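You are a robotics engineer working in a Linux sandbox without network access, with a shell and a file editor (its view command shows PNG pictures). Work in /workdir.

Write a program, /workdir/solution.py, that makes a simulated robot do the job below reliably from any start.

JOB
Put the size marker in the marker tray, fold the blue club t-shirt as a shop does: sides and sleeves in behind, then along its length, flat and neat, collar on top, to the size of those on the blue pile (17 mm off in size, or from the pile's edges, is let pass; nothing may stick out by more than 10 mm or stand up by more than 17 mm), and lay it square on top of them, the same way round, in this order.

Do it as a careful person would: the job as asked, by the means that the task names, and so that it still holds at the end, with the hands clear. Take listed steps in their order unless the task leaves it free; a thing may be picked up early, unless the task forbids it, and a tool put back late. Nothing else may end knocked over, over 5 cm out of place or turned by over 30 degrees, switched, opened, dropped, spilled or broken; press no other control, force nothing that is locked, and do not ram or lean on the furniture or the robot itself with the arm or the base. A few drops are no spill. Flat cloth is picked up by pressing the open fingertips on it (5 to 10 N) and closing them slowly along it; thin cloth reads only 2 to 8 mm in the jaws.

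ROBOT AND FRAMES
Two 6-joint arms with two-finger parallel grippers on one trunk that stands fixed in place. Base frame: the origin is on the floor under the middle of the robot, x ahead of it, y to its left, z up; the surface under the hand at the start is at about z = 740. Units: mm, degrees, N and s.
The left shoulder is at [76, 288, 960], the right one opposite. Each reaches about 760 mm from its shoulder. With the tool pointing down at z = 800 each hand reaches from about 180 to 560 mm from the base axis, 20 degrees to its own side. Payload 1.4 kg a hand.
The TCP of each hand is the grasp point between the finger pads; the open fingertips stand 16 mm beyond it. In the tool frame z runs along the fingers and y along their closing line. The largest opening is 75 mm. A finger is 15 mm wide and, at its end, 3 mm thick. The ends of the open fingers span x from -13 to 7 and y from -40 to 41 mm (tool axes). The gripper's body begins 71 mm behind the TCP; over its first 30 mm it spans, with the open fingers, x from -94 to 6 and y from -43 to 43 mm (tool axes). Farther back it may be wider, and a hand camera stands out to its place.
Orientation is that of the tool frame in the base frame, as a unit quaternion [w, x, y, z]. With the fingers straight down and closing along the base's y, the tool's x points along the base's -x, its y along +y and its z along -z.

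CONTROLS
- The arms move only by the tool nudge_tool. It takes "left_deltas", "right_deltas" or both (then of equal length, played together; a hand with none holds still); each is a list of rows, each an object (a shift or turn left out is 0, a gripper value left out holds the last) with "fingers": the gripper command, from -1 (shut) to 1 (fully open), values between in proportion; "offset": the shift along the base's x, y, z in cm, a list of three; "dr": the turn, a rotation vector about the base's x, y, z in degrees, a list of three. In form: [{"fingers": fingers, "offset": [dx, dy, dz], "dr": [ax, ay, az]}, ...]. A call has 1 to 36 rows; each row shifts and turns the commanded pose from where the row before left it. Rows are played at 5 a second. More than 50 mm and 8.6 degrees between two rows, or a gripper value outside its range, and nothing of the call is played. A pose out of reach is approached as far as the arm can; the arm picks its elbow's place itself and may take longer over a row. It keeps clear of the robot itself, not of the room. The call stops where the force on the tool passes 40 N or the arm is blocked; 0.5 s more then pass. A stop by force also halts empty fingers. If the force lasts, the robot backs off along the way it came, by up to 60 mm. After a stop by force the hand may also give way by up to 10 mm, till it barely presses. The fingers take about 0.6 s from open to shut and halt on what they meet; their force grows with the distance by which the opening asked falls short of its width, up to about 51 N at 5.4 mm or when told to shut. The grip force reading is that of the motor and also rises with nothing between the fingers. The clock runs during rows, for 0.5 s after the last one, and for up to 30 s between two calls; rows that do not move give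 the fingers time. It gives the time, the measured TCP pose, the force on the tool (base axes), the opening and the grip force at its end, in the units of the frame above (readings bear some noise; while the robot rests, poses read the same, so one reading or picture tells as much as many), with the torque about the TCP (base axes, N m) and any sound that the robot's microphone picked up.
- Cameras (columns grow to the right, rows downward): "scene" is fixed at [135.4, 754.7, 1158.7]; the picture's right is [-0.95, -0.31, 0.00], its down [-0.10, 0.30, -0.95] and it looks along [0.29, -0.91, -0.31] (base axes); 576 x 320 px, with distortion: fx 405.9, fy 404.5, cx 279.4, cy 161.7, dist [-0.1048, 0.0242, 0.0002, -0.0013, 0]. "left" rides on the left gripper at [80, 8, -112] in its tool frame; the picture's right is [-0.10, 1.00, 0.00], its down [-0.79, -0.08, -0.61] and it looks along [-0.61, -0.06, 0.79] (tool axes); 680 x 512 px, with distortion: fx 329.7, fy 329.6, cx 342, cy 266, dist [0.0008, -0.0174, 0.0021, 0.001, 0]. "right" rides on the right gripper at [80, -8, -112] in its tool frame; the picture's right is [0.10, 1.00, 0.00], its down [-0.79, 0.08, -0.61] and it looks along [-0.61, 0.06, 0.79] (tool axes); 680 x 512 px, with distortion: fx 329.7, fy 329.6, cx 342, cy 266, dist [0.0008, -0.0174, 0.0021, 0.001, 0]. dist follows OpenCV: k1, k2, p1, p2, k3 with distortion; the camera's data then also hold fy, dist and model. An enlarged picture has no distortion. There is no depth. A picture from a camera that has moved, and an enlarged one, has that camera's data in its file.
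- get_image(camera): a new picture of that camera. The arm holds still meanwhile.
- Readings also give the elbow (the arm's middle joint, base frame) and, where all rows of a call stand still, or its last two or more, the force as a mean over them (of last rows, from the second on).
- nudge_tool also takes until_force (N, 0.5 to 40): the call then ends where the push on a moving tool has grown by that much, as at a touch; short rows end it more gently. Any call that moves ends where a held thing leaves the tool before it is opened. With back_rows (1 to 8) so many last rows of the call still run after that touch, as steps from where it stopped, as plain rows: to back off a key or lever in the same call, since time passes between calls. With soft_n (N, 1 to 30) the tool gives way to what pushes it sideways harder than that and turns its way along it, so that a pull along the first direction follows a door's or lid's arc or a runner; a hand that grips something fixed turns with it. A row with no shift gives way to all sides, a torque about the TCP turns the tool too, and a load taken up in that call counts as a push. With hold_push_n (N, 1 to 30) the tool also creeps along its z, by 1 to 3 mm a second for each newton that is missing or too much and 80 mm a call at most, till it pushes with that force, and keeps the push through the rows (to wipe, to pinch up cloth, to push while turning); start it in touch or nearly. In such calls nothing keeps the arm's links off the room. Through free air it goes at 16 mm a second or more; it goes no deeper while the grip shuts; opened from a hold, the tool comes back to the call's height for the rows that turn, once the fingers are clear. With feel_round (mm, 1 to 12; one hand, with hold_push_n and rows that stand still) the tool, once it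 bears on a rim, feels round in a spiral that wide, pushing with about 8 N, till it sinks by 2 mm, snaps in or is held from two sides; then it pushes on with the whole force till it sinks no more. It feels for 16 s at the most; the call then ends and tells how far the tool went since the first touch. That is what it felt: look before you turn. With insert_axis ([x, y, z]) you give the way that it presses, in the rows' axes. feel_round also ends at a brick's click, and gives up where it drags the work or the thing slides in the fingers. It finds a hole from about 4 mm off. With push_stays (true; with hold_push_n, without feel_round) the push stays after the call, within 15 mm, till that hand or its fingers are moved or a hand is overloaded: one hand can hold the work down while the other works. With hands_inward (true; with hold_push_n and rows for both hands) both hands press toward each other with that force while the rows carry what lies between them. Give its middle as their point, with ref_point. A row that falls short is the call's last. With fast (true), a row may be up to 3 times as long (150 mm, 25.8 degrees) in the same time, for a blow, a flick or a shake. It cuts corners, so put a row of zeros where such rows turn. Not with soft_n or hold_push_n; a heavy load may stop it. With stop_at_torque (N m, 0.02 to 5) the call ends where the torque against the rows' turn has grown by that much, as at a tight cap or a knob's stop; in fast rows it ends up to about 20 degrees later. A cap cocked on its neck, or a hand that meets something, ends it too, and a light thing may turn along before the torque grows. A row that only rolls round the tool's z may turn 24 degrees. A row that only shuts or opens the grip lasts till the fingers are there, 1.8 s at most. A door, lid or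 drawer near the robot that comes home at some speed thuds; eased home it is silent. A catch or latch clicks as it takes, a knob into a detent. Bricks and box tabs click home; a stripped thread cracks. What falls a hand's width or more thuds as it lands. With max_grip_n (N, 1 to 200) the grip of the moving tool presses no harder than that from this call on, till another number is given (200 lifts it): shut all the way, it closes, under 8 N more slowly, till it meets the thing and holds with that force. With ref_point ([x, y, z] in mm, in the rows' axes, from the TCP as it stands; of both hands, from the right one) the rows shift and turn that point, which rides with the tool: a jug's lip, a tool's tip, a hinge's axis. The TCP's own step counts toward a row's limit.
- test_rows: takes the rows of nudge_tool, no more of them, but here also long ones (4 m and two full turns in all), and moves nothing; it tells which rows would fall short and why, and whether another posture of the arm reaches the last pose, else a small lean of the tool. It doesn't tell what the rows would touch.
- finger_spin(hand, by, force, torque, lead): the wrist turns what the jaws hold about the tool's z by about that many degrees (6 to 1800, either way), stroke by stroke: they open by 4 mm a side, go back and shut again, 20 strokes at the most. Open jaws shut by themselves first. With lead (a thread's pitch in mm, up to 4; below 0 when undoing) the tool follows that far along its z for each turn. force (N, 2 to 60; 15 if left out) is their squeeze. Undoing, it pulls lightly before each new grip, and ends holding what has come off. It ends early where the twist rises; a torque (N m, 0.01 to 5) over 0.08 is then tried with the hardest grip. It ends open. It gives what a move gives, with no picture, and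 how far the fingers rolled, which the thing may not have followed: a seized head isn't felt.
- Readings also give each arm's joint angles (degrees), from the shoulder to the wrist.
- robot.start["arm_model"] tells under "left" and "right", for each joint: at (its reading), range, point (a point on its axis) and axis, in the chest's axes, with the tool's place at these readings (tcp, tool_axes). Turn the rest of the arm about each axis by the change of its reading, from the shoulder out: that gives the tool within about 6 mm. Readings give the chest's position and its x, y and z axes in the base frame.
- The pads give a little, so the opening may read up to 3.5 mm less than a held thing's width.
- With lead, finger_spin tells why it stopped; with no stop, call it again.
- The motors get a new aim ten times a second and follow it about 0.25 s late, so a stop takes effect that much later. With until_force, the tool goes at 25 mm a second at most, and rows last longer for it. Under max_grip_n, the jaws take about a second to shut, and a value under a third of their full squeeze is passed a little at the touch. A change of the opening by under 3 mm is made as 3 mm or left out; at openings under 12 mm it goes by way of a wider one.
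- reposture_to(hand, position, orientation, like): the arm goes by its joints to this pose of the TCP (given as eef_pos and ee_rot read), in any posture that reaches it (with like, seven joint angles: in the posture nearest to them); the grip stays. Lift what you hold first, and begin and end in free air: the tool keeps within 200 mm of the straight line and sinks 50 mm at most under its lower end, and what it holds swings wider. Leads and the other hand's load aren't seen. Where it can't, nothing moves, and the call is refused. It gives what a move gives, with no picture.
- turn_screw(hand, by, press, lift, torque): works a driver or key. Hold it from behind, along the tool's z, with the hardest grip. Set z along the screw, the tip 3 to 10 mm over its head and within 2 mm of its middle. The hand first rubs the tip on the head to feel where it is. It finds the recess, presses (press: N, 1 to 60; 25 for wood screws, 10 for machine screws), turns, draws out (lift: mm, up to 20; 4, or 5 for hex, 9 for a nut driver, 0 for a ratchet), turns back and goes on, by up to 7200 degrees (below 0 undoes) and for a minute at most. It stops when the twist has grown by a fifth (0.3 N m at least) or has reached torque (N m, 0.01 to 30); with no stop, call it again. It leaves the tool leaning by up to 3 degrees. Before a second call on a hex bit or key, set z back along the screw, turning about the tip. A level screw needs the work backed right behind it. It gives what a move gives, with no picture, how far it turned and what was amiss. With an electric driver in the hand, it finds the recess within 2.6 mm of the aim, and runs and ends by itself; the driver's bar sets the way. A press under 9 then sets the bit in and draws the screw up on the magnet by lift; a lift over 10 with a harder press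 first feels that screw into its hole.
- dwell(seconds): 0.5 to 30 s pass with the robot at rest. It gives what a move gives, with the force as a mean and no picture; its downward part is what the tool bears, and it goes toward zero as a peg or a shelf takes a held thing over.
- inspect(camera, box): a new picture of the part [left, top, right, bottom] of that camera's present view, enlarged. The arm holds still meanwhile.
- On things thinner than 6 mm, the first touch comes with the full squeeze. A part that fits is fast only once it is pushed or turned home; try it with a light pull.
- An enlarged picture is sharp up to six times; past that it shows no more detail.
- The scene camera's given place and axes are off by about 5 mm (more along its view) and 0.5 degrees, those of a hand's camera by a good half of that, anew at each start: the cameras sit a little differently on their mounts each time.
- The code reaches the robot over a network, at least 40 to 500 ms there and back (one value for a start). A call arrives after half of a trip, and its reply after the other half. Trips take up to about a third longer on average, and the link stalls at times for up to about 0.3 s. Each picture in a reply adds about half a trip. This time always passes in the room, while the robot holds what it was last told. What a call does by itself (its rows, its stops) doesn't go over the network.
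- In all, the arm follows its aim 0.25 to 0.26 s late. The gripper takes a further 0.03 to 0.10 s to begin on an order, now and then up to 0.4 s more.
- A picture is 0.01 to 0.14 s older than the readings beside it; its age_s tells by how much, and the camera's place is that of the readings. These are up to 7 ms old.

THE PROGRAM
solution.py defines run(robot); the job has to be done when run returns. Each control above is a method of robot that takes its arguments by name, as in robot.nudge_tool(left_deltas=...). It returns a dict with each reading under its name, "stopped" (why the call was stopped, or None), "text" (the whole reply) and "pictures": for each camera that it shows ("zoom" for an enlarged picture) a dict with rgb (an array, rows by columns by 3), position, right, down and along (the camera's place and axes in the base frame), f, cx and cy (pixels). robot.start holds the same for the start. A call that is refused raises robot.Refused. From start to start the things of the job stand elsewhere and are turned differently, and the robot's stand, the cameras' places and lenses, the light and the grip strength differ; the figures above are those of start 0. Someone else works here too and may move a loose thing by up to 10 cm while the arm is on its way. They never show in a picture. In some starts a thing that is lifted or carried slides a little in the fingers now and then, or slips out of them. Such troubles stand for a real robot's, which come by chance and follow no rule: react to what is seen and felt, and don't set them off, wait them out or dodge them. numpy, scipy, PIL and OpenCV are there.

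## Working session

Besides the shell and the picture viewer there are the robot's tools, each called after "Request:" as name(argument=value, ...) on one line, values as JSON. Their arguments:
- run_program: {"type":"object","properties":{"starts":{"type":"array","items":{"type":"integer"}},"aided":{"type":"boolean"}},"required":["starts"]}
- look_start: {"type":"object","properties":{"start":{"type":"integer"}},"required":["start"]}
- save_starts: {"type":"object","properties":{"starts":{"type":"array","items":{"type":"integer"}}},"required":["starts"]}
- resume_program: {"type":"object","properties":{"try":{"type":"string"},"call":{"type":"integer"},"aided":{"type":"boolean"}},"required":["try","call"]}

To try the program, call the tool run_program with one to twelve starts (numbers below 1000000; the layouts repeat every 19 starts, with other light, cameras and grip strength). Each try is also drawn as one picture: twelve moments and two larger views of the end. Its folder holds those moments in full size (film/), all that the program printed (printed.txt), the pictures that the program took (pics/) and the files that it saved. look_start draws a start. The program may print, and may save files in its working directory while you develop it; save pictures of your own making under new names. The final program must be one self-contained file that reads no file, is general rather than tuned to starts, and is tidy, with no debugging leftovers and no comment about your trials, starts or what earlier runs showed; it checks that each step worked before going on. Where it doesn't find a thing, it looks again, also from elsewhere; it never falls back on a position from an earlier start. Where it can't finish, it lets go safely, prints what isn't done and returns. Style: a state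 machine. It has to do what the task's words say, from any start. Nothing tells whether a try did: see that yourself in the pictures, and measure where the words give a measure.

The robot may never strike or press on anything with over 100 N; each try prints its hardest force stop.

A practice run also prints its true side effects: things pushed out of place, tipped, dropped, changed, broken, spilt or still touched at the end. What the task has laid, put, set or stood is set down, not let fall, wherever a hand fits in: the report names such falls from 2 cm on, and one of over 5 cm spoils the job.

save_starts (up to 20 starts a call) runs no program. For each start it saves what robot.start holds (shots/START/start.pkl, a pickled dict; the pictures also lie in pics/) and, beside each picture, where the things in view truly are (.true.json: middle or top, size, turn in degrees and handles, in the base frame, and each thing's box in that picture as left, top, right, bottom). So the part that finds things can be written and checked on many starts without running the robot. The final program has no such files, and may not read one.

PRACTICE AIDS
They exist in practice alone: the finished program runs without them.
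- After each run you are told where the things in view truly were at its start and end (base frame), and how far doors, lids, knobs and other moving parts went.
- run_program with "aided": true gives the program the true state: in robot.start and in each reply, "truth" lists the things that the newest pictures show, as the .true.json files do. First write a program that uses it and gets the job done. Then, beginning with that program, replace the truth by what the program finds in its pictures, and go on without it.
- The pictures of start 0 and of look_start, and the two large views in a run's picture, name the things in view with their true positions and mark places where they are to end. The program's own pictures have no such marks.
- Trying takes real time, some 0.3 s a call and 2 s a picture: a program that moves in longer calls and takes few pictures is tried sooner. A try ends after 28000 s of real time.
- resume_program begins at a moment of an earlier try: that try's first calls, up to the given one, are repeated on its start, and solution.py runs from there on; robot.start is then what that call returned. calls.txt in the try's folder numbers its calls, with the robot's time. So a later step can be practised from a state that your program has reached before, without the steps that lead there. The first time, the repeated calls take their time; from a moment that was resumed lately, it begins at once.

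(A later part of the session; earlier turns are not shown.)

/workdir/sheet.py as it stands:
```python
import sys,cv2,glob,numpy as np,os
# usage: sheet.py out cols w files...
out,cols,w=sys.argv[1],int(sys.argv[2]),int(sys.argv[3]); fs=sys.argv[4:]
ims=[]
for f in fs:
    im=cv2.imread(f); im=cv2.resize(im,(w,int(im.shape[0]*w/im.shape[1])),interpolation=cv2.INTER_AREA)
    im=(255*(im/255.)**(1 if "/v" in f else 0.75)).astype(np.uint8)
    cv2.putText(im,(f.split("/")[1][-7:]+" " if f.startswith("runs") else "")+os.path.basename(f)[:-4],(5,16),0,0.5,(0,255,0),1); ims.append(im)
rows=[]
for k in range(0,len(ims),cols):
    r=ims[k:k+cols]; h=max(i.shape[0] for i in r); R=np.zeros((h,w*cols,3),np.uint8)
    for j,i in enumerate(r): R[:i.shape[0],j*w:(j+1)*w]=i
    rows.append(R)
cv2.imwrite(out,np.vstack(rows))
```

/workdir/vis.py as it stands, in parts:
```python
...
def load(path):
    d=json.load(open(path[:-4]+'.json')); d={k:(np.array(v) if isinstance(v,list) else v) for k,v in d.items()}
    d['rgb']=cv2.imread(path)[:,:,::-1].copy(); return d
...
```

Request:
run_program(starts=[0,3,4,7,9,12,15,17], aided=true)

```text
start 0: the program ran to its end; ended at 135 s after 60 calls; force stops 0; side effects: none; picture: runs/016_start0/film.png
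truly, at the start (base frame, mm): size marker middle [284.0, -279.0, 812.0], turned -88.0 degrees; tray top [555.0, -275.0, 744.0], turned -90.0 degrees; blue club t-shirt middle [505.0, 131.0, 742.0], its own corners (two of the hem, then the upper outer ends) [[273.0, 297.0, 742.0], [274.0, -36.0, 742.0], [621.0, -121.0, 743.0], [619.0, 384.0, 743.0]], the middle of its top edge [708.0, 132.0, 742.0], 100% lying open; folded club t-shirt middle [330.0, -278.0, 792.0], turned -88.0 degrees; folded club t-shirt middle [337.0, -271.0, 771.0], turned -87.0 degrees; folded club t-shirt middle [331.0, -279.0, 750.0], turned -90.0 degrees; marker tray middle [555.0, -275.0, 748.0], turned -90.0 degrees
truly, at the end (base frame, mm): size marker middle [284.0, -279.0, 812.0], turned -88.0 degrees; tray top [555.0, -275.0, 744.0], turned -90.0 degrees; blue club t-shirt middle [350.0, 36.0, 756.0], its own corners (two of the hem, then the upper outer ends) [[417.0, 102.0, 743.0], [438.0, -31.0, 742.0], [398.0, 54.0, 752.0], [402.0, 74.0, 769.0]], the middle of its top edge [459.0, 62.0, 742.0], 28% lying open; folded club t-shirt middle [330.0, -278.0, 792.0], turned -88.0 degrees; folded club t-shirt middle [337.0, -271.0, 771.0], turned -87.0 degrees; folded club t-shirt middle [331.0, -279.0, 750.0], turned -90.0 degrees

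start 3: the program crashed; ended at 120 s after 60 calls; force stops 0; side effects: none; picture: runs/016_start3/film.png
truly, at the start (base frame, mm): size marker middle [292.0, -254.0, 812.0], turned -92.0 degrees; tray top [555.0, -325.0, 744.0], turned -90.0 degrees; blue club t-shirt middle [484.0, 123.0, 742.0], its own corners (two of the hem, then the upper outer ends) [[275.0, 318.0, 742.0], [234.0, -13.0, 742.0], [566.0, -141.0, 743.0], [629.0, 359.0, 743.0]], the middle of its top edge [685.0, 98.0, 742.0], 100% lying open; folded club t-shirt middle [337.0, -256.0, 792.0], turned -92.0 degrees; folded club t-shirt middle [343.0, -252.0, 771.0], turned -90.0 degrees; folded club t-shirt middle [337.0, -260.0, 750.0], turned -93.0 degrees; marker tray middle [555.0, -325.0, 748.0], turned -90.0 degrees
truly, at the end (base frame, mm): size marker middle [292.0, -254.0, 812.0], turned -92.0 degrees; tray top [555.0, -325.0, 744.0], turned -90.0 degrees; blue club t-shirt middle [449.0, 70.0, 748.0], its own corners (two of the hem, then the upper outer ends) [[237.0, 40.0, 742.0], [243.0, -51.0, 742.0], [526.0, 135.0, 745.0], [570.0, 16.0, 742.0]], the middle of its top edge [635.0, 118.0, 742.0], 47% lying open; folded club t-shirt middle [343.0, -252.0, 771.0], turned -90.0 degrees; folded club t-shirt middle [337.0, -256.0, 792.0], turned -92.0 degrees; folded club t-shirt middle [337.0, -260.0, 750.0], turned -93.0 degrees; marker tray middle [555.0, -325.0, 748.0], turned -90.0 degrees
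Traceback (most recent call last):
  File "solution.py", line 915, in run
    F=halve2(rig,sh,inset=[25,35,45,55][V%4],leans=[(25,25),(30,30),(33,33),(36,36)][V%4])
  File "solution.py", line 892, in halve2
    grab(rig, shirt, at(0, 0, 0), w, 749, push)
    ~~~~^^^^^^^^^^^^^^^^^^^^^^^^^^^^^^^^^^^^^^^
  File "solution.py", line 811, in grab
    raise Trouble('missed')
<run_path>.Trouble: missed

start 4: the program ran to its end; ended at 132 s after 59 calls; force stops 0; side effects: none; picture: runs/016_start4/film.png
truly, at the start (base frame, mm): size marker middle [328.0, -300.0, 812.0], turned -87.0 degrees; tray top [605.0, -375.0, 744.0], turned -90.0 degrees; blue club t-shirt middle [513.0, 96.0, 742.0], its own corners (two of the hem, then the upper outer ends) [[259.0, 225.0, 742.0], [309.0, -104.0, 742.0], [665.0, -136.0, 743.0], [588.0, 363.0, 743.0]], the middle of its top edge [714.0, 127.0, 742.0], 100% lying open; folded club t-shirt middle [373.0, -299.0, 792.0], turned -87.0 degrees; folded club t-shirt middle [381.0, -291.0, 771.0], turned -86.0 degrees; folded club t-shirt middle [376.0, -300.0, 750.0], turned -89.0 degrees; marker tray middle [605.0, -375.0, 748.0], turned -90.0 degrees
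truly, at the end (base frame, mm): size marker middle [328.0, -300.0, 812.0], turned -87.0 degrees; tray top [605.0, -375.0, 744.0], turned -90.0 degrees; blue club t-shirt middle [373.0, 27.0, 754.0], its own corners (two of the hem, then the upper outer ends) [[448.0, 97.0, 746.0], [443.0, -53.0, 742.0], [442.0, 10.0, 746.0], [418.0, 21.0, 745.0]], the middle of its top edge [481.0, 54.0, 742.0], 33% lying open; folded club t-shirt middle [373.0, -299.0, 792.0], turned -87.0 degrees

start 7: the program ran to its end; ended at 134 s after 62 calls; force stops 0; side effects: none; picture: runs/016_start7/film.png
truly, at the start (base frame, mm): size marker middle [295.0, -206.0, 812.0], turned -95.0 degrees; tray top [555.0, -325.0, 744.0], turned -90.0 degrees; blue club t-shirt middle [477.0, 132.0, 742.0], its own corners (two of the hem, then the upper outer ends) [[234.0, 281.0, 742.0], [259.0, -51.0, 742.0], [610.0, -111.0, 743.0], [573.0, 393.0, 743.0]], the middle of its top edge [679.0, 148.0, 742.0], 100% lying open; folded club t-shirt middle [340.0, -211.0, 792.0], turned -95.0 degrees; folded club t-shirt middle [346.0, -209.0, 771.0], turned -94.0 degrees; folded club t-shirt middle [340.0, -217.0, 750.0], turned -96.0 degrees; marker tray middle [555.0, -325.0, 748.0], turned -90.0 degrees
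truly, at the end (base frame, mm): size marker middle [295.0, -206.0, 812.0], turned -95.0 degrees; tray top [555.0, -325.0, 744.0], turned -90.0 degrees; blue club t-shirt middle [348.0, 41.0, 756.0], its own corners (two of the hem, then the upper outer ends) [[423.0, 111.0, 746.0], [452.0, -60.0, 754.0], [372.0, 52.0, 752.0], [388.0, 65.0, 765.0]], the middle of its top edge [457.0, 69.0, 742.0], 30% lying open; folded club t-shirt middle [340.0, -211.0, 792.0], turned -95.0 degrees; folded club t-shirt middle [346.0, -209.0, 771.0], turned -94.0 degrees; folded club t-shirt middle [340.0, -217.0, 750.0], turned -96.0 degrees

start 9: the program ran to its end; ended at 138 s after 61 calls; force stops 0; side effects: none; picture: runs/016_start9/film.png
truly, at the start (base frame, mm): size marker middle [297.0, -262.0, 812.0], turned -86.0 degrees; tray top [555.0, -325.0, 744.0], turned -90.0 degrees; blue club t-shirt middle [500.0, 104.0, 742.0], its own corners (two of the hem, then the upper outer ends) [[292.0, 299.0, 742.0], [249.0, -31.0, 742.0], [581.0, -161.0, 743.0], [647.0, 339.0, 743.0]], the middle of its top edge [701.0, 78.0, 742.0], 100% lying open; folded club t-shirt middle [342.0, -259.0, 792.0], turned -85.0 degrees; folded club t-shirt middle [349.0, -250.0, 771.0], turned -84.0 degrees; folded club t-shirt middle [344.0, -258.0, 750.0], turned -87.0 degrees; marker tray middle [555.0, -325.0, 748.0], turned -90.0 degrees
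truly, at the end (base frame, mm): size marker middle [297.0, -262.0, 812.0], turned -86.0 degrees; tray top [555.0, -325.0, 744.0], turned -90.0 degrees; blue club t-shirt middle [357.0, 51.0, 755.0], its own corners (two of the hem, then the upper outer ends) [[421.0, 152.0, 745.0], [461.0, -47.0, 756.0], [420.0, 62.0, 745.0], [411.0, 82.0, 746.0]], the middle of its top edge [465.0, 76.0, 742.0], 31% lying open; folded club t-shirt middle [342.0, -259.0, 792.0], turned -85.0 degrees; folded club t-shirt middle [349.0, -250.0, 771.0], turned -84.0 degrees; folded club t-shirt middle [344.0, -258.0, 750.0], turned -87.0 degrees

start 12: the program ran to its end; ended at 142 s after 60 calls; force stops 0; side effects: none; picture: runs/016_start12/film.png
truly, at the start (base frame, mm): size marker middle [303.0, -279.0, 812.0], turned -105.0 degrees; tray top [555.0, -325.0, 744.0], turned -90.0 degrees; blue club t-shirt middle [525.0, 110.0, 742.0], its own corners (two of the hem, then the upper outer ends) [[274.0, 245.0, 742.0], [317.0, -86.0, 742.0], [672.0, -126.0, 743.0], [606.0, 375.0, 743.0]], the middle of its top edge [726.0, 136.0, 742.0], 100% lying open; folded club t-shirt middle [346.0, -291.0, 792.0], turned -105.0 degrees; folded club t-shirt middle [352.0, -293.0, 771.0], turned -104.0 degrees; folded club t-shirt middle [344.0, -296.0, 750.0], turned -106.0 degrees; marker tray middle [555.0, -325.0, 748.0], turned -90.0 degrees
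truly, at the end (base frame, mm): size marker middle [303.0, -279.0, 812.0], turned -105.0 degrees; tray top [555.0, -325.0, 744.0], turned -90.0 degrees; blue club t-shirt middle [367.0, 53.0, 757.0], its own corners (two of the hem, then the upper outer ends) [[389.0, 160.0, 742.0], [428.0, 31.0, 741.0], [426.0, 66.0, 745.0], [441.0, 86.0, 758.0]], the middle of its top edge [462.0, 77.0, 742.0], 28% lying open; folded club t-shirt middle [346.0, -291.0, 792.0], turned -105.0 degrees; folded club t-shirt middle [352.0, -293.0, 771.0], turned -104.0 degrees; folded club t-shirt middle [344.0, -296.0, 750.0], turned -106.0 degrees

start 15: the program ran to its end; ended at 146 s after 59 calls; force stops 0; side effects: none; picture: runs/016_start15/film.png
truly, at the start (base frame, mm): size marker middle [282.0, -316.0, 812.0], turned -88.0 degrees; tray top [555.0, -325.0, 744.0], turned -90.0 degrees; blue club t-shirt middle [506.0, 99.0, 742.0], its own corners (two of the hem, then the upper outer ends) [[246.0, 216.0, 742.0], [313.0, -110.0, 742.0], [669.0, -125.0, 743.0], [568.0, 369.0, 743.0]], the middle of its top edge [705.0, 140.0, 742.0], 100% lying open; folded club t-shirt middle [327.0, -315.0, 792.0], turned -88.0 degrees; folded club t-shirt middle [335.0, -307.0, 771.0], turned -86.0 degrees; folded club t-shirt middle [329.0, -316.0, 750.0], turned -89.0 degrees; marker tray middle [555.0, -325.0, 748.0], turned -90.0 degrees
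truly, at the end (base frame, mm): size marker middle [282.0, -316.0, 812.0], turned -88.0 degrees; tray top [555.0, -325.0, 744.0], turned -90.0 degrees; blue club t-shirt middle [362.0, 24.0, 754.0], its own corners (two of the hem, then the upper outer ends) [[441.0, 99.0, 748.0], [455.0, -59.0, 745.0], [411.0, 28.0, 745.0], [403.0, 30.0, 745.0]], the middle of its top edge [475.0, 45.0, 742.0], 30% lying open; folded club t-shirt middle [327.0, -315.0, 792.0], turned -88.0 degrees; folded club t-shirt middle [335.0, -307.0, 771.0], turned -86.0 degrees

start 17: the program ran to its end; ended at 137 s after 59 calls; force stops 0; side effects: none; picture: runs/016_start17/film.png
truly, at the start (base frame, mm): size marker middle [289.0, -290.0, 812.0], turned -82.0 degrees; tray top [555.0, -325.0, 744.0], turned -90.0 degrees; blue club t-shirt middle [470.0, 109.0, 742.0], its own corners (two of the hem, then the upper outer ends) [[211.0, 228.0, 742.0], [274.0, -98.0, 742.0], [631.0, -117.0, 743.0], [534.0, 378.0, 743.0]], the middle of its top edge [669.0, 148.0, 742.0], 100% lying open; folded club t-shirt middle [334.0, -285.0, 792.0], turned -82.0 degrees; folded club t-shirt middle [340.0, -274.0, 771.0], turned -81.0 degrees; folded club t-shirt middle [336.0, -282.0, 750.0], turned -84.0 degrees; marker tray middle [555.0, -325.0, 748.0], turned -90.0 degrees
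truly, at the end (base frame, mm): size marker middle [289.0, -290.0, 812.0], turned -82.0 degrees; tray top [555.0, -325.0, 744.0], turned -90.0 degrees; blue club t-shirt middle [369.0, 21.0, 756.0], its own corners (two of the hem, then the upper outer ends) [[448.0, 88.0, 744.0], [478.0, -20.0, 745.0], [419.0, 58.0, 764.0], [403.0, 15.0, 745.0]], the middle of its top edge [473.0, 61.0, 742.0], 27% lying open; folded club t-shirt middle [334.0, -285.0, 792.0], turned -82.0 degrees; folded club t-shirt middle [340.0, -274.0, 771.0], turned -81.0 degrees; folded club t-shirt middle [336.0, -282.0, 750.0], turned -84.0 degrees
```

```bash
cd /workdir && for s in 0 3 4 7 9 12 15 17; do echo "== $s"; grep -E "variant|STRIP|found|top_z|width" runs/016_start$s/log.txt | cut -c1-170 | tail -8; done; ls runs/016_start0; python3 sheet.py tmp/a.png 4 400 $(for s in 0 4 7 9 12 15 17; do echo runs/016_start$s/v5.png; done) runs/016_start3/v4.png
```

```text
== 0
STRIP at call 44
   truth centre=[449, 67, 747] top_z=770 own_corners=[[231, 9, 742], [247, -55, 742], [541, 112, 754], [533, 141, 753]] lies_open=0.49 neck=[640, 120, 742]
   truth centre=[452, 69, 748] top_z=769 own_corners=[[251, 24, 742], [262, -40, 742], [533, 110, 753], [524, 140, 753]] lies_open=0.44 neck=[627, 119, 742]
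   truth centre=[491, 81, 892] top_z=1000 own_corners=[[466, 103, 775], [486, 11, 778], [490, 92, 853], [500, 120, 852]] lies_open=0.1 neck=[518, 86, 790]
   truth centre=[492, 81, 892] top_z=1000 own_corners=[[474, 105, 775], [495, 12, 777], [492, 93, 853], [503, 120, 853]] lies_open=0.1 neck=[518, 86, 790]
   truth centre=[349, 36, 756] top_z=785 own_corners=[[417, 102, 744], [438, -31, 743], [397, 53, 753], [400, 73, 770]] lies_open=0.27 neck=[457, 60, 742]
   truth centre=[351, 36, 756] top_z=787 own_corners=[[417, 102, 743], [439, -31, 742], [398, 54, 752], [402, 74, 769]] lies_open=0.28 neck=[459, 62, 742]
   truth centre=[350, 36, 756] top_z=789 own_corners=[[417, 102, 743], [438, -31, 742], [398, 54, 752], [402, 74, 769]] lies_open=0.28 neck=[459, 62, 742]
== 3
found v4 [452.6  63.5  16.1] [ 86.   84.3 -87.9  82.3] off [-2.4  8.5  0.1]
STRIP at call 44
   truth centre=[447, 65, 747] top_z=765 own_corners=[[227, 15, 742], [244, -59, 742], [532, 133, 745], [571, 11, 743]] lies_open=0.49 neck=[641, 110, 742]
   truth centre=[446, 65, 747] top_z=765 own_corners=[[231, 20, 742], [245, -55, 742], [528, 133, 745], [570, 13, 743]] lies_open=0.48 neck=[636, 113, 742]
   truth centre=[444, 68, 747] top_z=765 own_corners=[[237, 30, 742], [246, -53, 742], [519, 134, 745], [566, 15, 743]] lies_open=0.46 neck=[628, 119, 742]
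   truth centre=[446, 68, 747] top_z=765 own_corners=[[232, 27, 742], [244, -54, 742], [526, 135, 745], [570, 16, 742]] lies_open=0.48 neck=[635, 118, 742]
   truth centre=[450, 70, 748] top_z=766 own_corners=[[242, 44, 742], [245, -50, 742], [526, 135, 745], [570, 16, 742]] lies_open=0.46 neck=[635, 118, 742]
   truth centre=[449, 70, 748] top_z=766 own_corners=[[237, 40, 742], [243, -51, 742], [526, 135, 745], [570, 16, 742]] lies_open=0.47 neck=[635, 118, 742]
== 4
found v4 [476.1  60.4  14.6] [ 87.   82.8 -87.3  91.1] off [ 6.1  5.4 -1.4]
STRIP at call 43
   truth centre=[472, 53, 747] top_z=765 own_corners=[[258, 18, 742], [277, -58, 742], [555, 115, 745], [582, -5, 744]] lies_open=0.45 neck=[656, 97, 742]
   truth centre=[509, 62, 883] top_z=994 own_corners=[[483, 100, 768], [486, -44, 769], [518, 31, 794], [518, 37, 827]] lies_open=0.13 neck=[538, 69, 787]
   truth centre=[507, 62, 882] top_z=994 own_corners=[[484, 103, 768], [487, -44, 768], [516, 31, 795], [518, 38, 826]] lies_open=0.12 neck=[530, 66, 786]
   truth centre=[372, 27, 754] top_z=777 own_corners=[[448, 97, 746], [443, -53, 742], [442, 10, 746], [418, 20, 745]] lies_open=0.32 neck=[479, 54, 742]
   truth centre=[373, 27, 753] top_z=778 own_corners=[[448, 97, 746], [443, -53, 742], [442, 10, 746], [418, 21, 745]] lies_open=0.33 neck=[481, 54, 742]
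   truth centre=[373, 27, 754] top_z=782 own_corners=[[448, 97, 746], [443, -53, 742], [442, 10, 746], [418, 21, 745]] lies_open=0.33 neck=[481, 54, 742]
== 7
   truth centre=[451, 67, 748] top_z=765 own_corners=[[225, 28, 742], [241, -38, 742], [543, 100, 755], [548, 113, 748]] lies_open=0.49 neck=[644, 115, 742]
   truth centre=[451, 69, 748] top_z=766 own_corners=[[238, 35, 742], [257, -33, 742], [532, 99, 755], [538, 112, 748]] lies_open=0.46 neck=[633, 113, 742]
   truth centre=[452, 69, 748] top_z=766 own_corners=[[242, 36, 742], [261, -32, 742], [532, 98, 755], [537, 112, 748]] lies_open=0.45 neck=[632, 113, 742]
   truth centre=[489, 75, 900] top_z=1003 own_corners=[[456, 112, 772], [491, -9, 778], [489, 92, 879], [499, 109, 868]] lies_open=0.13 neck=[529, 82, 803]
   truth centre=[491, 75, 900] top_z=1003 own_corners=[[462, 112, 772], [510, -11, 781], [490, 92, 879], [501, 109, 868]] lies_open=0.11 neck=[524, 77, 804]
   truth centre=[348, 41, 756] top_z=783 own_corners=[[423, 110, 747], [452, -59, 754], [371, 52, 752], [387, 65, 766]] lies_open=0.29 neck=[457, 69, 742]
   truth centre=[348, 42, 755] top_z=783 own_corners=[[423, 111, 746], [452, -60, 754], [371, 52, 752], [388, 65, 765]] lies_open=0.29 neck=[457, 69, 742]
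   truth centre=[348, 41, 756] top_z=783 own_corners=[[423, 111, 746], [452, -60, 754], [372, 52, 752], [388, 65, 765]] lies_open=0.3 neck=[457, 69, 742]
== 9
   truth centre=[462, 74, 747] top_z=767 own_corners=[[234, 42, 742], [256, -39, 742], [554, 123, 751], [551, 122, 749]] lies_open=0.5 neck=[656, 122, 742]
   truth centre=[467, 75, 748] top_z=768 own_corners=[[250, 48, 742], [275, -36, 742], [548, 122, 751], [546, 121, 749]] lies_open=0.46 neck=[648, 122, 742]
   truth centre=[467, 76, 748] top_z=769 own_corners=[[253, 52, 742], [278, -34, 741], [548, 122, 751], [546, 121, 749]] lies_open=0.46 neck=[648, 122, 742]
   truth centre=[503, 87, 896] top_z=1003 own_corners=[[470, 141, 773], [505, -1, 770], [526, 93, 841], [518, 108, 857]] lies_open=0.13 neck=[536, 95, 802]
   truth centre=[503, 88, 896] top_z=1003 own_corners=[[477, 143, 773], [509, -2, 770], [525, 93, 841], [518, 109, 857]] lies_open=0.12 neck=[538, 96, 802]
   truth centre=[356, 51, 755] top_z=779 own_corners=[[420, 152, 745], [460, -45, 757], [419, 62, 746], [410, 81, 747]] lies_open=0.3 neck=[464, 75, 742]
   truth centre=[358, 51, 754] top_z=779 own_corners=[[421, 152, 745], [460, -47, 756], [420, 62, 745], [411, 82, 746]] lies_open=0.31 neck=[465, 76, 742]
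   truth centre=[357, 51, 755] top_z=780 own_corners=[[421, 152, 745], [461, -47, 756], [420, 62, 745], [411, 82, 746]] lies_open=0.31 neck=[465, 76, 742]
== 12
   truth centre=[458, 68, 749] top_z=772 own_corners=[[231, 23, 742], [253, -19, 742], [552, 95, 752], [552, 120, 749]] lies_open=0.48 neck=[650, 101, 742]
   truth centre=[459, 69, 748] top_z=770 own_corners=[[231, 24, 742], [253, -19, 742], [551, 96, 753], [552, 120, 750]] lies_open=0.47 neck=[650, 101, 742]
   truth centre=[461, 71, 749] top_z=771 own_corners=[[245, 41, 742], [264, -5, 742], [545, 96, 753], [544, 120, 750]] lies_open=0.43 neck=[641, 107, 742]
   truth centre=[514, 76, 880] top_z=994 own_corners=[[459, 154, 762], [494, 38, 774], [522, 84, 830], [552, 105, 831]] lies_open=0.13 neck=[533, 81, 779]
   truth centre=[512, 76, 880] top_z=994 own_corners=[[451, 162, 765], [490, 37, 774], [517, 83, 830], [546, 105, 829]] lies_open=0.14 neck=[528, 80, 778]
   truth centre=[366, 53, 757] top_z=799 own_corners=[[389, 160, 742], [428, 31, 741], [425, 66, 746], [439, 86, 759]] lies_open=0.28 neck=[461, 77, 742]
   truth centre=[367, 53, 757] top_z=799 own_corners=[[389, 160, 742], [428, 31, 741], [426, 66, 746], [440, 86, 758]] lies_open=0.28 neck=[462, 77, 742]
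   truth centre=[367, 53, 757] top_z=799 own_corners=[[389, 160, 742], [428, 31, 741], [426, 66, 745], [441, 86, 758]] lies_open=0.28 neck=[462, 77, 742]
== 15
STRIP at call 43
   truth centre=[466, 54, 747] top_z=761 own_corners=[[242, 10, 742], [260, -63, 742], [556, 132, 745], [571, 73, 749]] lies_open=0.52 neck=[659, 106, 742]
   truth centre=[469, 55, 747] top_z=764 own_corners=[[258, 14, 742], [278, -55, 742], [549, 131, 745], [563, 71, 749]] lies_open=0.48 neck=[651, 103, 742]
   truth centre=[506, 60, 890] top_z=998 own_corners=[[480, 95, 774], [510, -26, 765], [524, 58, 842], [505, 50, 843]] lies_open=0.12 neck=[544, 64, 792]
   truth centre=[505, 60, 890] top_z=998 own_corners=[[491, 98, 773], [512, -24, 766], [522, 53, 842], [507, 48, 843]] lies_open=0.11 neck=[535, 61, 791]
   truth centre=[362, 24, 755] top_z=785 own_corners=[[441, 98, 748], [454, -59, 746], [411, 28, 746], [403, 30, 745]] lies_open=0.3 neck=[475, 44, 742]
   truth centre=[363, 24, 754] top_z=784 own_corners=[[441, 99, 748], [455, -59, 745], [411, 28, 745], [403, 30, 745]] lies_open=0.3 neck=[475, 45, 742]
   truth centre=[362, 24, 754] top_z=787 own_corners=[[441, 99, 748], [455, -59, 745], [411, 28, 745], [403, 30, 745]] lies_open=0.3 neck=[475, 45, 742]
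== 17
STRIP at call 43
   truth centre=[469, 42, 746] top_z=763 own_corners=[[245, -4, 742], [273, -93, 742], [552, 124, 745], [587, -11, 742]] lies_open=0.52 neck=[660, 99, 742]
   truth centre=[473, 44, 747] top_z=769 own_corners=[[260, 7, 742], [295, -78, 742], [545, 119, 745], [577, -11, 743]] lies_open=0.45 neck=[653, 99, 742]
   truth centre=[505, 63, 892] top_z=997 own_corners=[[478, 98, 762], [519, 8, 773], [515, 96, 849], [484, 36, 840]] lies_open=0.12 neck=[531, 89, 793]
   truth centre=[504, 62, 892] top_z=998 own_corners=[[475, 97, 763], [519, 7, 773], [512, 95, 849], [482, 36, 840]] lies_open=0.11 neck=[525, 88, 793]
   truth centre=[368, 21, 755] top_z=781 own_corners=[[447, 87, 746], [478, -19, 746], [418, 58, 764], [403, 15, 745]] lies_open=0.26 neck=[471, 61, 742]
   truth centre=[369, 22, 755] top_z=782 own_corners=[[448, 88, 744], [478, -20, 744], [419, 58, 764], [403, 15, 745]] lies_open=0.27 neck=[473, 61, 742]
   truth centre=[369, 21, 756] top_z=784 own_corners=[[448, 88, 744], [478, -20, 745], [419, 58, 764], [403, 15, 745]] lies_open=0.27 neck=[473, 61, 742]
calls.txt
film
film.png
log.txt
pics
printed.txt
s3.png
s5.png
solution.py
v1.png
v2.png
v3.png
v4.png
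v5.png
```

View /workdir/tmp/a.png

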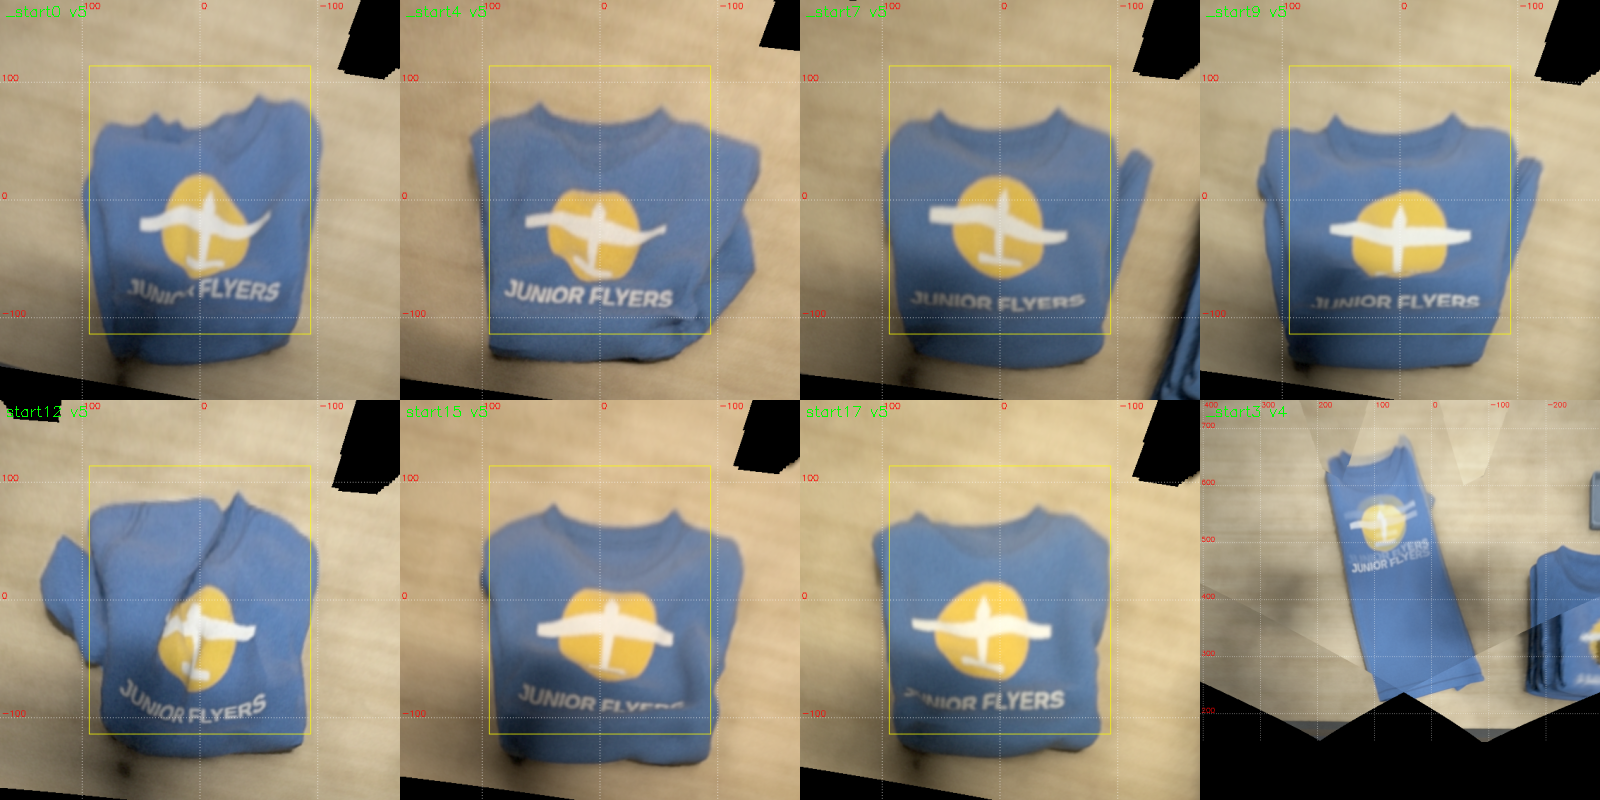

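```bash
cd /workdir && python3 sheet.py tmp/a.png 3 530 $(for s in 0 4 7 9 12 15 17; do echo runs/016_start$s/s5.png; done) runs/016_start15/s3.png runs/016_start7/s3.png; for s in 0 3 4 7 9 12 15 17; do echo "== $s"; grep -E "VARIANT|variant|found v[34]|nip|grab|pinch" runs/016_start$s/log.txt | cut -c1-150 | tail -6; done
```

```text
== 0
VARIANT 2
15 [pinch {'left': 36, 'right': 36} push7 n3 wait6] t=35.5 rt=46  | l [386.7 288.5 739.3] F[ 0 -2  9] w3.2 g50.8 | r [ 367.6 -102.2  741.9] F[-2  0  7
28 [pinch {'left': 36, 'right': 36} push7 n3 wait6] t=64.3 rt=49  | l [451.3 290.5 739.5] F[-2  0 10] w4.5 g9.6 | r [ 459.2 -108.2  741.3] F[-3 -1  8]
found v3 [370.3 104.5  88.7] [ 88.   86.4 -87.6  83.5] off [-8.7 -1.5 -0.6]
found v4 [461.1  65.4  15.6] [ 88.6  83.2 -87.6  85.6] off [ 6.1 10.4 -0.4]
50 [pinch {'left': 40, 'right': 40} push10 n3 wait6] t=110.4 rt=52  | l [444.   95.6 746.1] F[-5 11  7] w4.9 g51.5 | r [457.6  24.3 747.3] F[ -2 -11  
== 3
15 [pinch {'left': 36, 'right': 36} push7 n3 wait6] t=29.2 rt=16  | l [385.  301.8 737. ] F[-1  0  7] w3.2 g57.4 | r [368.5 -92.5 739.9] F[-2  1  8] w
28 [pinch {'left': 36, 'right': 36} push7 n3 wait6] t=61.7 rt=44  | l [453.7 303.5 737.7] F[-2 -1  8] w3.5 g17.3 | r [465.5 -98.9 737.9] F[-2 -1  8] w
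found v3 [377.  119.4  89. ] [ 87.8  85.2 -87.1  86.3] off [-6.9 -0.3 -1. ]
found v4 [452.6  63.5  16.1] [ 86.   84.3 -87.9  82.3] off [-2.4  8.5  0.1]
50 [pinch {'left': 40, 'right': 40} push10 n3 wait6] t=99.4 rt=17 stopped in row 7 (left hand): the held thing left the tool; the comman | l [436.8  8
58 [pinch {'left': 40, 'right': 40} push10 n3 wait6] t=118.2 rt=48  | l [435.5  84.5 746.3] F[-8 16  3] w6.1 g21.3 | r [448.6  25.4 751.7] F[  7 -14  
== 4
VARIANT 1
14 [pinch {'left': 36, 'right': 36} push7 n3 wait6] t=32.9 rt=39  | l [437.7 272.8 740.2] F[ 0 -2  8] w4.1 g18.8 | r [ 416.4 -121.9  740.5] F[-1  0  9
27 [pinch {'left': 36, 'right': 36} push7 n3 wait6] t=67.1 rt=79  | l [455.9 277.5 739.6] F[-3  0  9] w4.1 g18.0 | r [ 464.2 -120.5  740.4] F[-1  1  9
found v3 [374.3  92.2  89. ] [ 87.8  84.6 -87.8  89.9] off [-4.7 -2.1  0.9]
found v4 [476.1  60.4  14.6] [ 87.   82.8 -87.3  91.1] off [ 6.1  5.4 -1.4]
49 [pinch {'left': 40, 'right': 40} push10 n3 wait6] t=112.7 rt=52  | l [462.3  89.8 745.2] F[-2  3 12] w6.7 g17.1 | r [481.5  13.  745. ] F[ 0 -2 12]
== 7
VARIANT 4
15 [pinch {'left': 36, 'right': 36} push7 n3 wait6] t=35.2 rt=59  | l [389.4 355.5 738.5] F[-2 -2  8] w3.9 g11.8 | r [359.7 -37.6 741. ] F[-1  1  9] w
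28 [pinch {'left': 36, 'right': 36} push7 n3 wait6] t=69.1 rt=49  | l [456.4 356.5 737.9] F[-2 -2  9] w3.1 g56.6 | r [461.9 -43.7 741.1] F[1 1 9] w2.8
found v3 [376.  171.8  89.4] [ 87.4  88.  -88.2  86. ] off [-3.2  1.4  1.1]
found v4 [464.   69.4  15.2] [ 86.7  83.5 -89.6  85.5] off [ 9.  14.4 -0.8]
51 [pinch {'left': 40, 'right': 40} push10 n3 wait6] t=112.5 rt=19 stopped in row 8 (right hand): the held thing left the tool; the comma | l [444.9 1
== 9
VARIANT 0
15 [pinch {'left': 36, 'right': 36} push7 n3 wait6] t=34.5 rt=48  | l [390.9 309.2 738.4] F[-2  0  8] w3.8 g10.1 | r [365.4 -82.8 741. ] F[-2  0  7] w
28 [pinch {'left': 36, 'right': 36} push7 n3 wait6] t=63.0 rt=66  | l [450.9 312.4 738.9] F[0 0 9] w4.1 g18.6 | r [468.3 -87.5 740.1] F[-3  0  9] w4.1
found v3 [382.2 123.1  90. ] [ 86.7  95.9 -87.6  74.4] off [ 6.  -3.6  0.2]
found v4 [462.9  66.7  16.7] [ 85.8  93.4 -88.7  77. ] off [ 7.9 11.7  0.7]
50 [pinch {'left': 40, 'right': 40} push10 n3 wait6] t=107.8 rt=42 stopped in row 8 (right hand): the held thing left the tool; the comma | l [444.5 1
== 12
VARIANT 7
15 [pinch {'left': 36, 'right': 36} push7 n3 wait6] t=38.1 rt=39  | l [391.9 282.6 739.8] F[ 0 -1  8] w3.5 g20.2 | r [ 362.5 -110.5  740.3] F[0 2 8] w
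28 [pinch {'left': 36, 'right': 36} push7 n3 wait6] t=69.7 rt=56  | l [452.9 281.2 739.8] F[ 0 -1  8] w4.1 g21.6 | r [ 453.9 -117.3  740.7] F[1 1 8] w
found v3 [372.1 100.6  89.7] [ 87.1  87.  -89.9  78.8] off [-2.5  4.2  2.2]
found v4 [469.5  58.6  15. ] [ 85.8  86.  -90.6  80. ] off [14.5  3.6 -1. ]
50 [pinch {'left': 40, 'right': 40} push10 n3 wait6] t=119.4 rt=48  | l [449.1  93.9 749.9] F[-6 15  3] w4.6 g10.1 | r [460.3  40.2 754.2] F[  6 -15  
== 15
VARIANT 5
14 [pinch {'left': 36, 'right': 36} push7 n3 wait6] t=37.3 rt=51  | l [385.6 264.2 738.8] F[-2 -1  9] w3.6 g17.8 | r [ 365.1 -129.8  740.8] F[-1  0  8
27 [pinch {'left': 36, 'right': 36} push7 n3 wait6] t=69.0 rt=63  | l [449.3 267.8 739.2] F[-3  0  8] w4.2 g9.4 | r [ 464.3 -130.7  741.1] F[1 1 9] w4
found v3 [367.7  80.   89.7] [ 88.   83.8 -88.3  97. ] off [-6.8 -1.5  0.3]
found v4 [461.1  55.8  14.3] [ 87.8  84.3 -88.6  94.9] off [ 6.1  0.8 -1.7]
49 [pinch {'left': 40, 'right': 40} push10 n3 wait6] t=120.0 rt=49  | l [442.5  94.7 744.7] F[-4  8 10] w6.8 g25.5 | r [468.   16.9 745.8] F[-4 -9  8]
== 17
VARIANT 6
14 [pinch {'left': 36, 'right': 36} push7 n3 wait6] t=33.6 rt=40  | l [392.1 293.8 739.8] F[ 1 -1  8] w4.3 g11.2 | r [ 365.5 -103.7  741.1] F[1 1 8] w
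27 [pinch {'left': 36, 'right': 36} push7 n3 wait6] t=63.4 rt=44  | l [455.8 292.2 739.1] F[ 1  0 10] w3.9 g10.4 | r [ 463.7 -107.9  740.7] F[-3 -1  8
found v3 [368.  107.9  87.8] [ 88.1  78.9 -88.2 102.5] off [-5.9 -0.1  0.2]
found v4 [457.  61.  17.] [ 86.5  77.8 -88.  103.1] off [2. 6. 1.]
49 [pinch {'left': 40, 'right': 40} push10 n3 wait6] t=111.6 rt=46  | l [450.6  80.8 745. ] F[-1  6  9] w6.2 g21.7 | r [461.1  17.1 745.4] F[ 2 -5 11]
```

View /workdir/tmp/a.png

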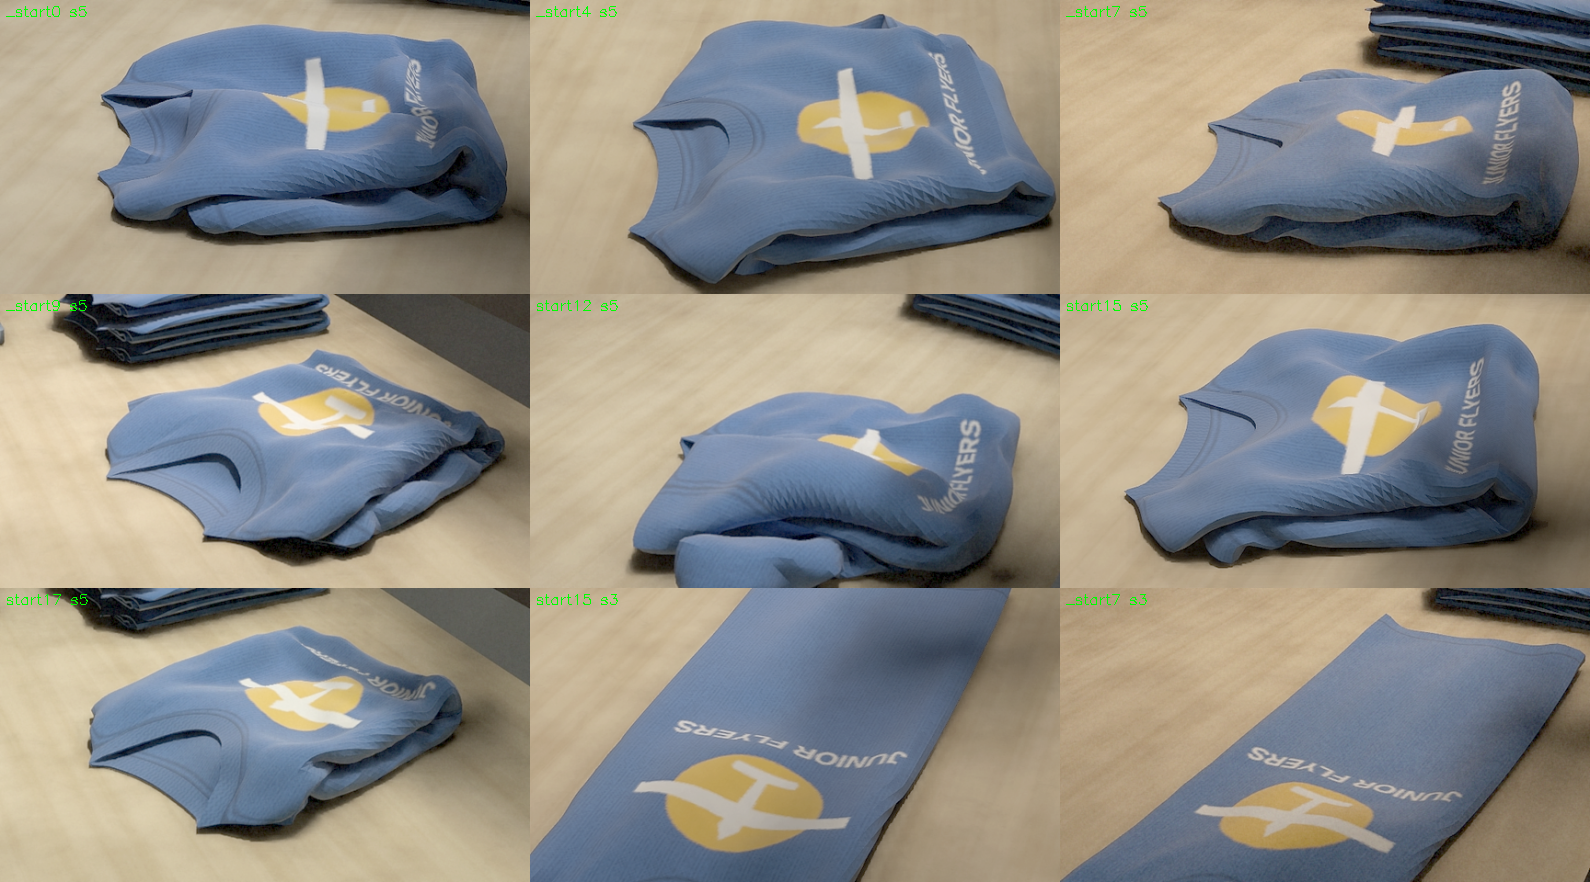

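```bash
cd /workdir
ls runs/016_start9/pics | tail -12; ls runs/016_start9/film; cat ops2.py | head -80
```

```text
057_right.json
057_right.png
060_left.json
060_left.png
061_right.json
061_right.png
069_scene.json
069_scene.png
077_right.json
077_right.png
078_zoom.json
078_zoom.png
00_0s.png
01_5s.png
02_20s.png
03_34s.png
04_48s.png
05_63s.png
06_70s.png
07_77s.png
08_98s.png
09_113s.png
10_128s.png
11_138s.png
def both_edges(views, z): return tuple(np.vstack(x) for x in zip(*[edges_on(v, z) for v in views]))
def find(rig, guess, z, name=None):
    views = overview(rig, guess.frame.at(0, 0), name); fits = []
    E = both_edges(views, z); g, _ = fit_shirt(E, guess, fold_doubt=(3, 10))
    for v in views:
        sh, d = fit_shirt(edges_on(v, z), g); fits.append(sh); log('   ', v.hand, np.array(sh.frame), sh.folds.ravel(), round((d < 4).sum() / max((d < 25).sum(), 1), 2), (d < 4).sum())
    sh = Shirt(Frame(*np.mean([f.frame for f in fits], 0)), np.mean([f.folds for f in fits], 0)); log('found', name, np.array(sh.frame), sh.folds.ravel(), 'off', np.array(sh.frame) - guess.frame)
    return sh
def aim(rig, shirt, poses, widths, z=743, hover=70):
    go(rig, 'hover', {h: lifted(p, hover) for h, p in poses.items()}, openings=widths); out = {}
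    for h, p in poses.items():
        pts, nor = edges_on(rig.look(h), z); near = np.linalg.norm(pts - p.tip[:2], axis=1) < 130
        sh, d = fit_shirt((pts[near], nor[near]), shirt, doubt=(10, 10, .3), fold_doubt=(.01, .01))
        fix = np.r_[sh.frame.world(shirt.frame.local(p.tip)) - p.tip[:2], 0]; log('    hover', h, fix, near.sum(), (d < 3).sum())
        out[h] = Pose(p.tip + fix * (np.linalg.norm(fix) < 20), p.axes)
    go(rig, 'above', {h: lifted(p, 24) for h, p in out.items()})
    go(rig, 'near', {h: lifted(p, 3) for h, p in out.items()}, step=12)
    log('    aim', *[(out[h].tip, rig.pose(h).tip - out[h].tip) for h in out])
    return out
def grab(rig, shirt, P, w, z=743, push=7):
    W = {h: w for h in P}
    for k in range(3):
        aim(rig, shirt, P, W, z); pinch(rig, W, push, 3, 6)
        if min(rig.opening(h) for h in P) > 1: return True
        log('MISSED'); rig.play({h: [{'fingers': finger_command(w)}] for h in P})
    raise Trouble('missed')
def slide2(rig, c0, c1, spots, width, facing, push=4, step=12, stretch=0, z0=743):
    def at(t, z):
        F = Frame(*(np.array(c0) + t * (np.array(c1) - c0))); u = np.subtract(spots['left'], spots['right']); u = u / np.linalg.norm(u) * stretch * t / 2
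        out = {}
        for h, m in zip(HANDS, (1, -1)):
            p = F.at(*(spots[h] + m * u), z); f = F.yaw + facing[h]; b = bearing(p - rig.arms[h].base)
            out[h] = rig.arms[h].reaching(p, f, heading=f if abs(wrapped(f - b)) < 90 else f + 180, spare=10)
        return out
    descend(rig, at(0, z0), {h: width for h in spots}, last=1)
    rig.robot.tag = 'slide'; ws = [at(t, z0) for t in np.linspace(0, 1, 7)[1:]]; ways = {h: [w[h] for w in ws] for h in spots}; log('   check', check(rig, ways))
    rows = rig.rows_along(ways, step)
    rig.play({h: [STILL] * 6 + rows[h] + [STILL] for h in rows}, hold_push_n=push)
    log('   slid', *[rig.pose(h).tip - ws[-1][h].tip for h in HANDS])
    go(rig, 'up', {h: lifted(rig.pose(h), 40) for h in spots}, step=20)
def line_poses(rig, F, span, z):
    out = {}
    for h, m in zip(HANDS, (1, -1)):
        f = F.yaw - 180 if h == 'left' else F.yaw; p = F.at(m * span / 2, 0, z)
        for lean in range(0, 60, 3):
            P = Pose(p, tool_axes(f, lean, F.yaw - 90))
            if rig.arms[h].solve(P)[1] > 6: break
        out[h] = P
    return out
def under(rig, shirt, side, W, w=36, h=185, drag=0, pull=8, SL=186, SH=-214, step=18, skew=0):
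    F = shirt.frame.moved((SL + SH) / 2, side * W, skew); span = SL - SH
    grab(rig, shirt, line_poses(rig, F, span, 743), w)
    l, r = rig.pose('left').tip, rig.pose('right').tip; F = Frame(*((l + r) / 2)[:2], bearing(l - r)); span = np.linalg.norm(l - r)
    def at(d, z, p=pull): return line_poses(rig, F.moved(0, -side * d), span + p, 743 + z)
    run_ways(rig, 'lift', [at(10, 25), at(70, 85), at(h - 5, h)], step=step + 4)
    run_ways(rig, 'lay', [at(h - 35, h - 20), at(70 - drag * .5, 85), at(20 - drag * .8, 30, pull / 2), at(8 - drag, 10, 0)], step=step)
    rig.robot.tag = 'open'; rig.play(each(lambda h, m: [{'fingers': finger_command(22)}] * 2))
    run_ways(rig, 'off', [at(-3 - drag, 30, 0), at(-8 - drag, 80, 0)], step=15)
    return Shirt(shirt.frame.moved(0, side * (drag + 10)), list(shirt.folds) + [(side * 90 + skew, W)])
def halve(rig, shirt, w=40, inset=16, S0=0, h=245, pull=6, kind='R', push=7, drag=0):
    (a1, w1), (a2, w2) = shirt.folds[:2]; F = shirt.frame.moved(S0, (w1 - w2) / 2, (a1 + a2) / 2); half = (w1 + w2) / 2 - inset
    def at(d, z, p=pull, t=0):
        if kind == 'E': return each(lambda h, m: rig.arms[h].reaching(F.at(d, m * (half + p / 2), 745 + z), F.yaw, heading=F.yaw))
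        return each(lambda h, m: on_table(Pose(F.at(d, m * (half + p / 2), 745 + z), turn(t * toward(F.yaw - 90)) @ tool_axes(F.yaw - m * 90, 30 if m > 0 else 16, F.yaw - m * 90))))
    grab(rig, shirt, at(0, 0, 0), w, 748, push); rig.look('left'); rig.look('right')
    run_ways(rig, 'lift', [at(0, 30), at(20, 120, t=10), at(45, h, t=24)], step=20); rig.look('scene'); rig.look('left'); rig.look('right')
    run_ways(rig, 'lay', [at(15, h - 30, t=20), at(-90, 105, t=8), at(-150 - drag, 35), at(-170 - drag, 12, 0)], step=16); rig.look('scene')
    rig.robot.tag = 'open'; rig.play(each(lambda h, m: [{'fingers': finger_command(26)}] * 2))
    run_ways(rig, 'off', [at(-178 - drag, 40, 0), at(-180 - drag, 90, 0)], step=15)
    return Shirt(shirt.frame.moved(-175 - drag), list(shirt.folds) + [(180, -S0)])
def carry(rig, shirt, pile, w=44, deep=18, h=240, push=7, tilt=12):
    (a1, w1), (a2, w2), (a3, w3) = shirt.folds; A = rig.arms['right']
    F = shirt.frame.moved(-w3, (w1 - w2) / 2, (a1 + a2) / 2)
    go(rig, 'park', {'left': rest_pose(rig.arms['left'])})
    m = max((90, -90), key=lambda f: min(A.solve(Pose(pile.at(-100, 0, 815), tool_axes(pile.yaw + f, tilt, pile.yaw)))[1], A.solve(Pose(F.at(deep, 0), tool_axes(F.yaw + f)))[1]))
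    grab(rig, shirt, {'right': Pose(F.at(deep, 0, 748), tool_axes(F.yaw + m))}, w, 750, push); rig.look('right')
    def at(G, d, z, t): return {'right': Pose(G.at(d, 0, z), tool_axes(G.yaw + m, t, G.yaw))}
    run_ways(rig, 'lift', [at(F, deep + 10, 780, 0), at(F, 110, 880, 10), at(F.moved(0, -50), 125, 802 + h, 32)], step=20); rig.look('scene')
    run_ways(rig, 'over', [at(pile, 118, 802 + h, 28)], step=18); rig.look('scene'); rig.look('right')
    run_ways(rig, 'lay', [at(pile, 95, 802 + h - 30, 24), at(pile, -20, 905, tilt), at(pile, -85, 840, tilt), at(pile, -114 + 12, 818, tilt)], step=16); rig.look('scene'); rig.look('right')
```

```bash
cd /workdir && cat > tmp/hang.py <<'E'
import cv2,glob,numpy as np,json,sys
run=sys.argv[1]; out=[]
for s in sys.argv[2].split(','):
    f=sorted(glob.glob(f'runs/{run}_start{s}/pics/*_scene.png'))[-1]; im=cv2.imread(f); d=json.load(open(f[:-4]+'.json'))
    P=np.array([510,80,890.])-d['position']; u=d['cx']+d['f']*(P@d['right'])/(P@d['along']); v=d['cy']+d['f']*(P@d['down'])/(P@d['along'])
    c=cv2.getRectSubPix(im,(200,220),(u,v)); c=(255*(cv2.resize(c,None,fx=2.2,fy=2.2,interpolation=cv2.INTER_CUBIC)/255.)**.7).astype(np.uint8); cv2.putText(c,s,(5,20),0,.7,(0,255,0),2); out.append(c)
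while len(out)%4: out.append(out[0]*0)
cv2.imwrite('tmp/a.png',np.vstack([np.hstack(out[i:i+4]) for i in range(0,len(out),4)]))
E
python3 tmp/hang.py 016 0,4,7,9,12,15,17
```

```text
(no output)
```

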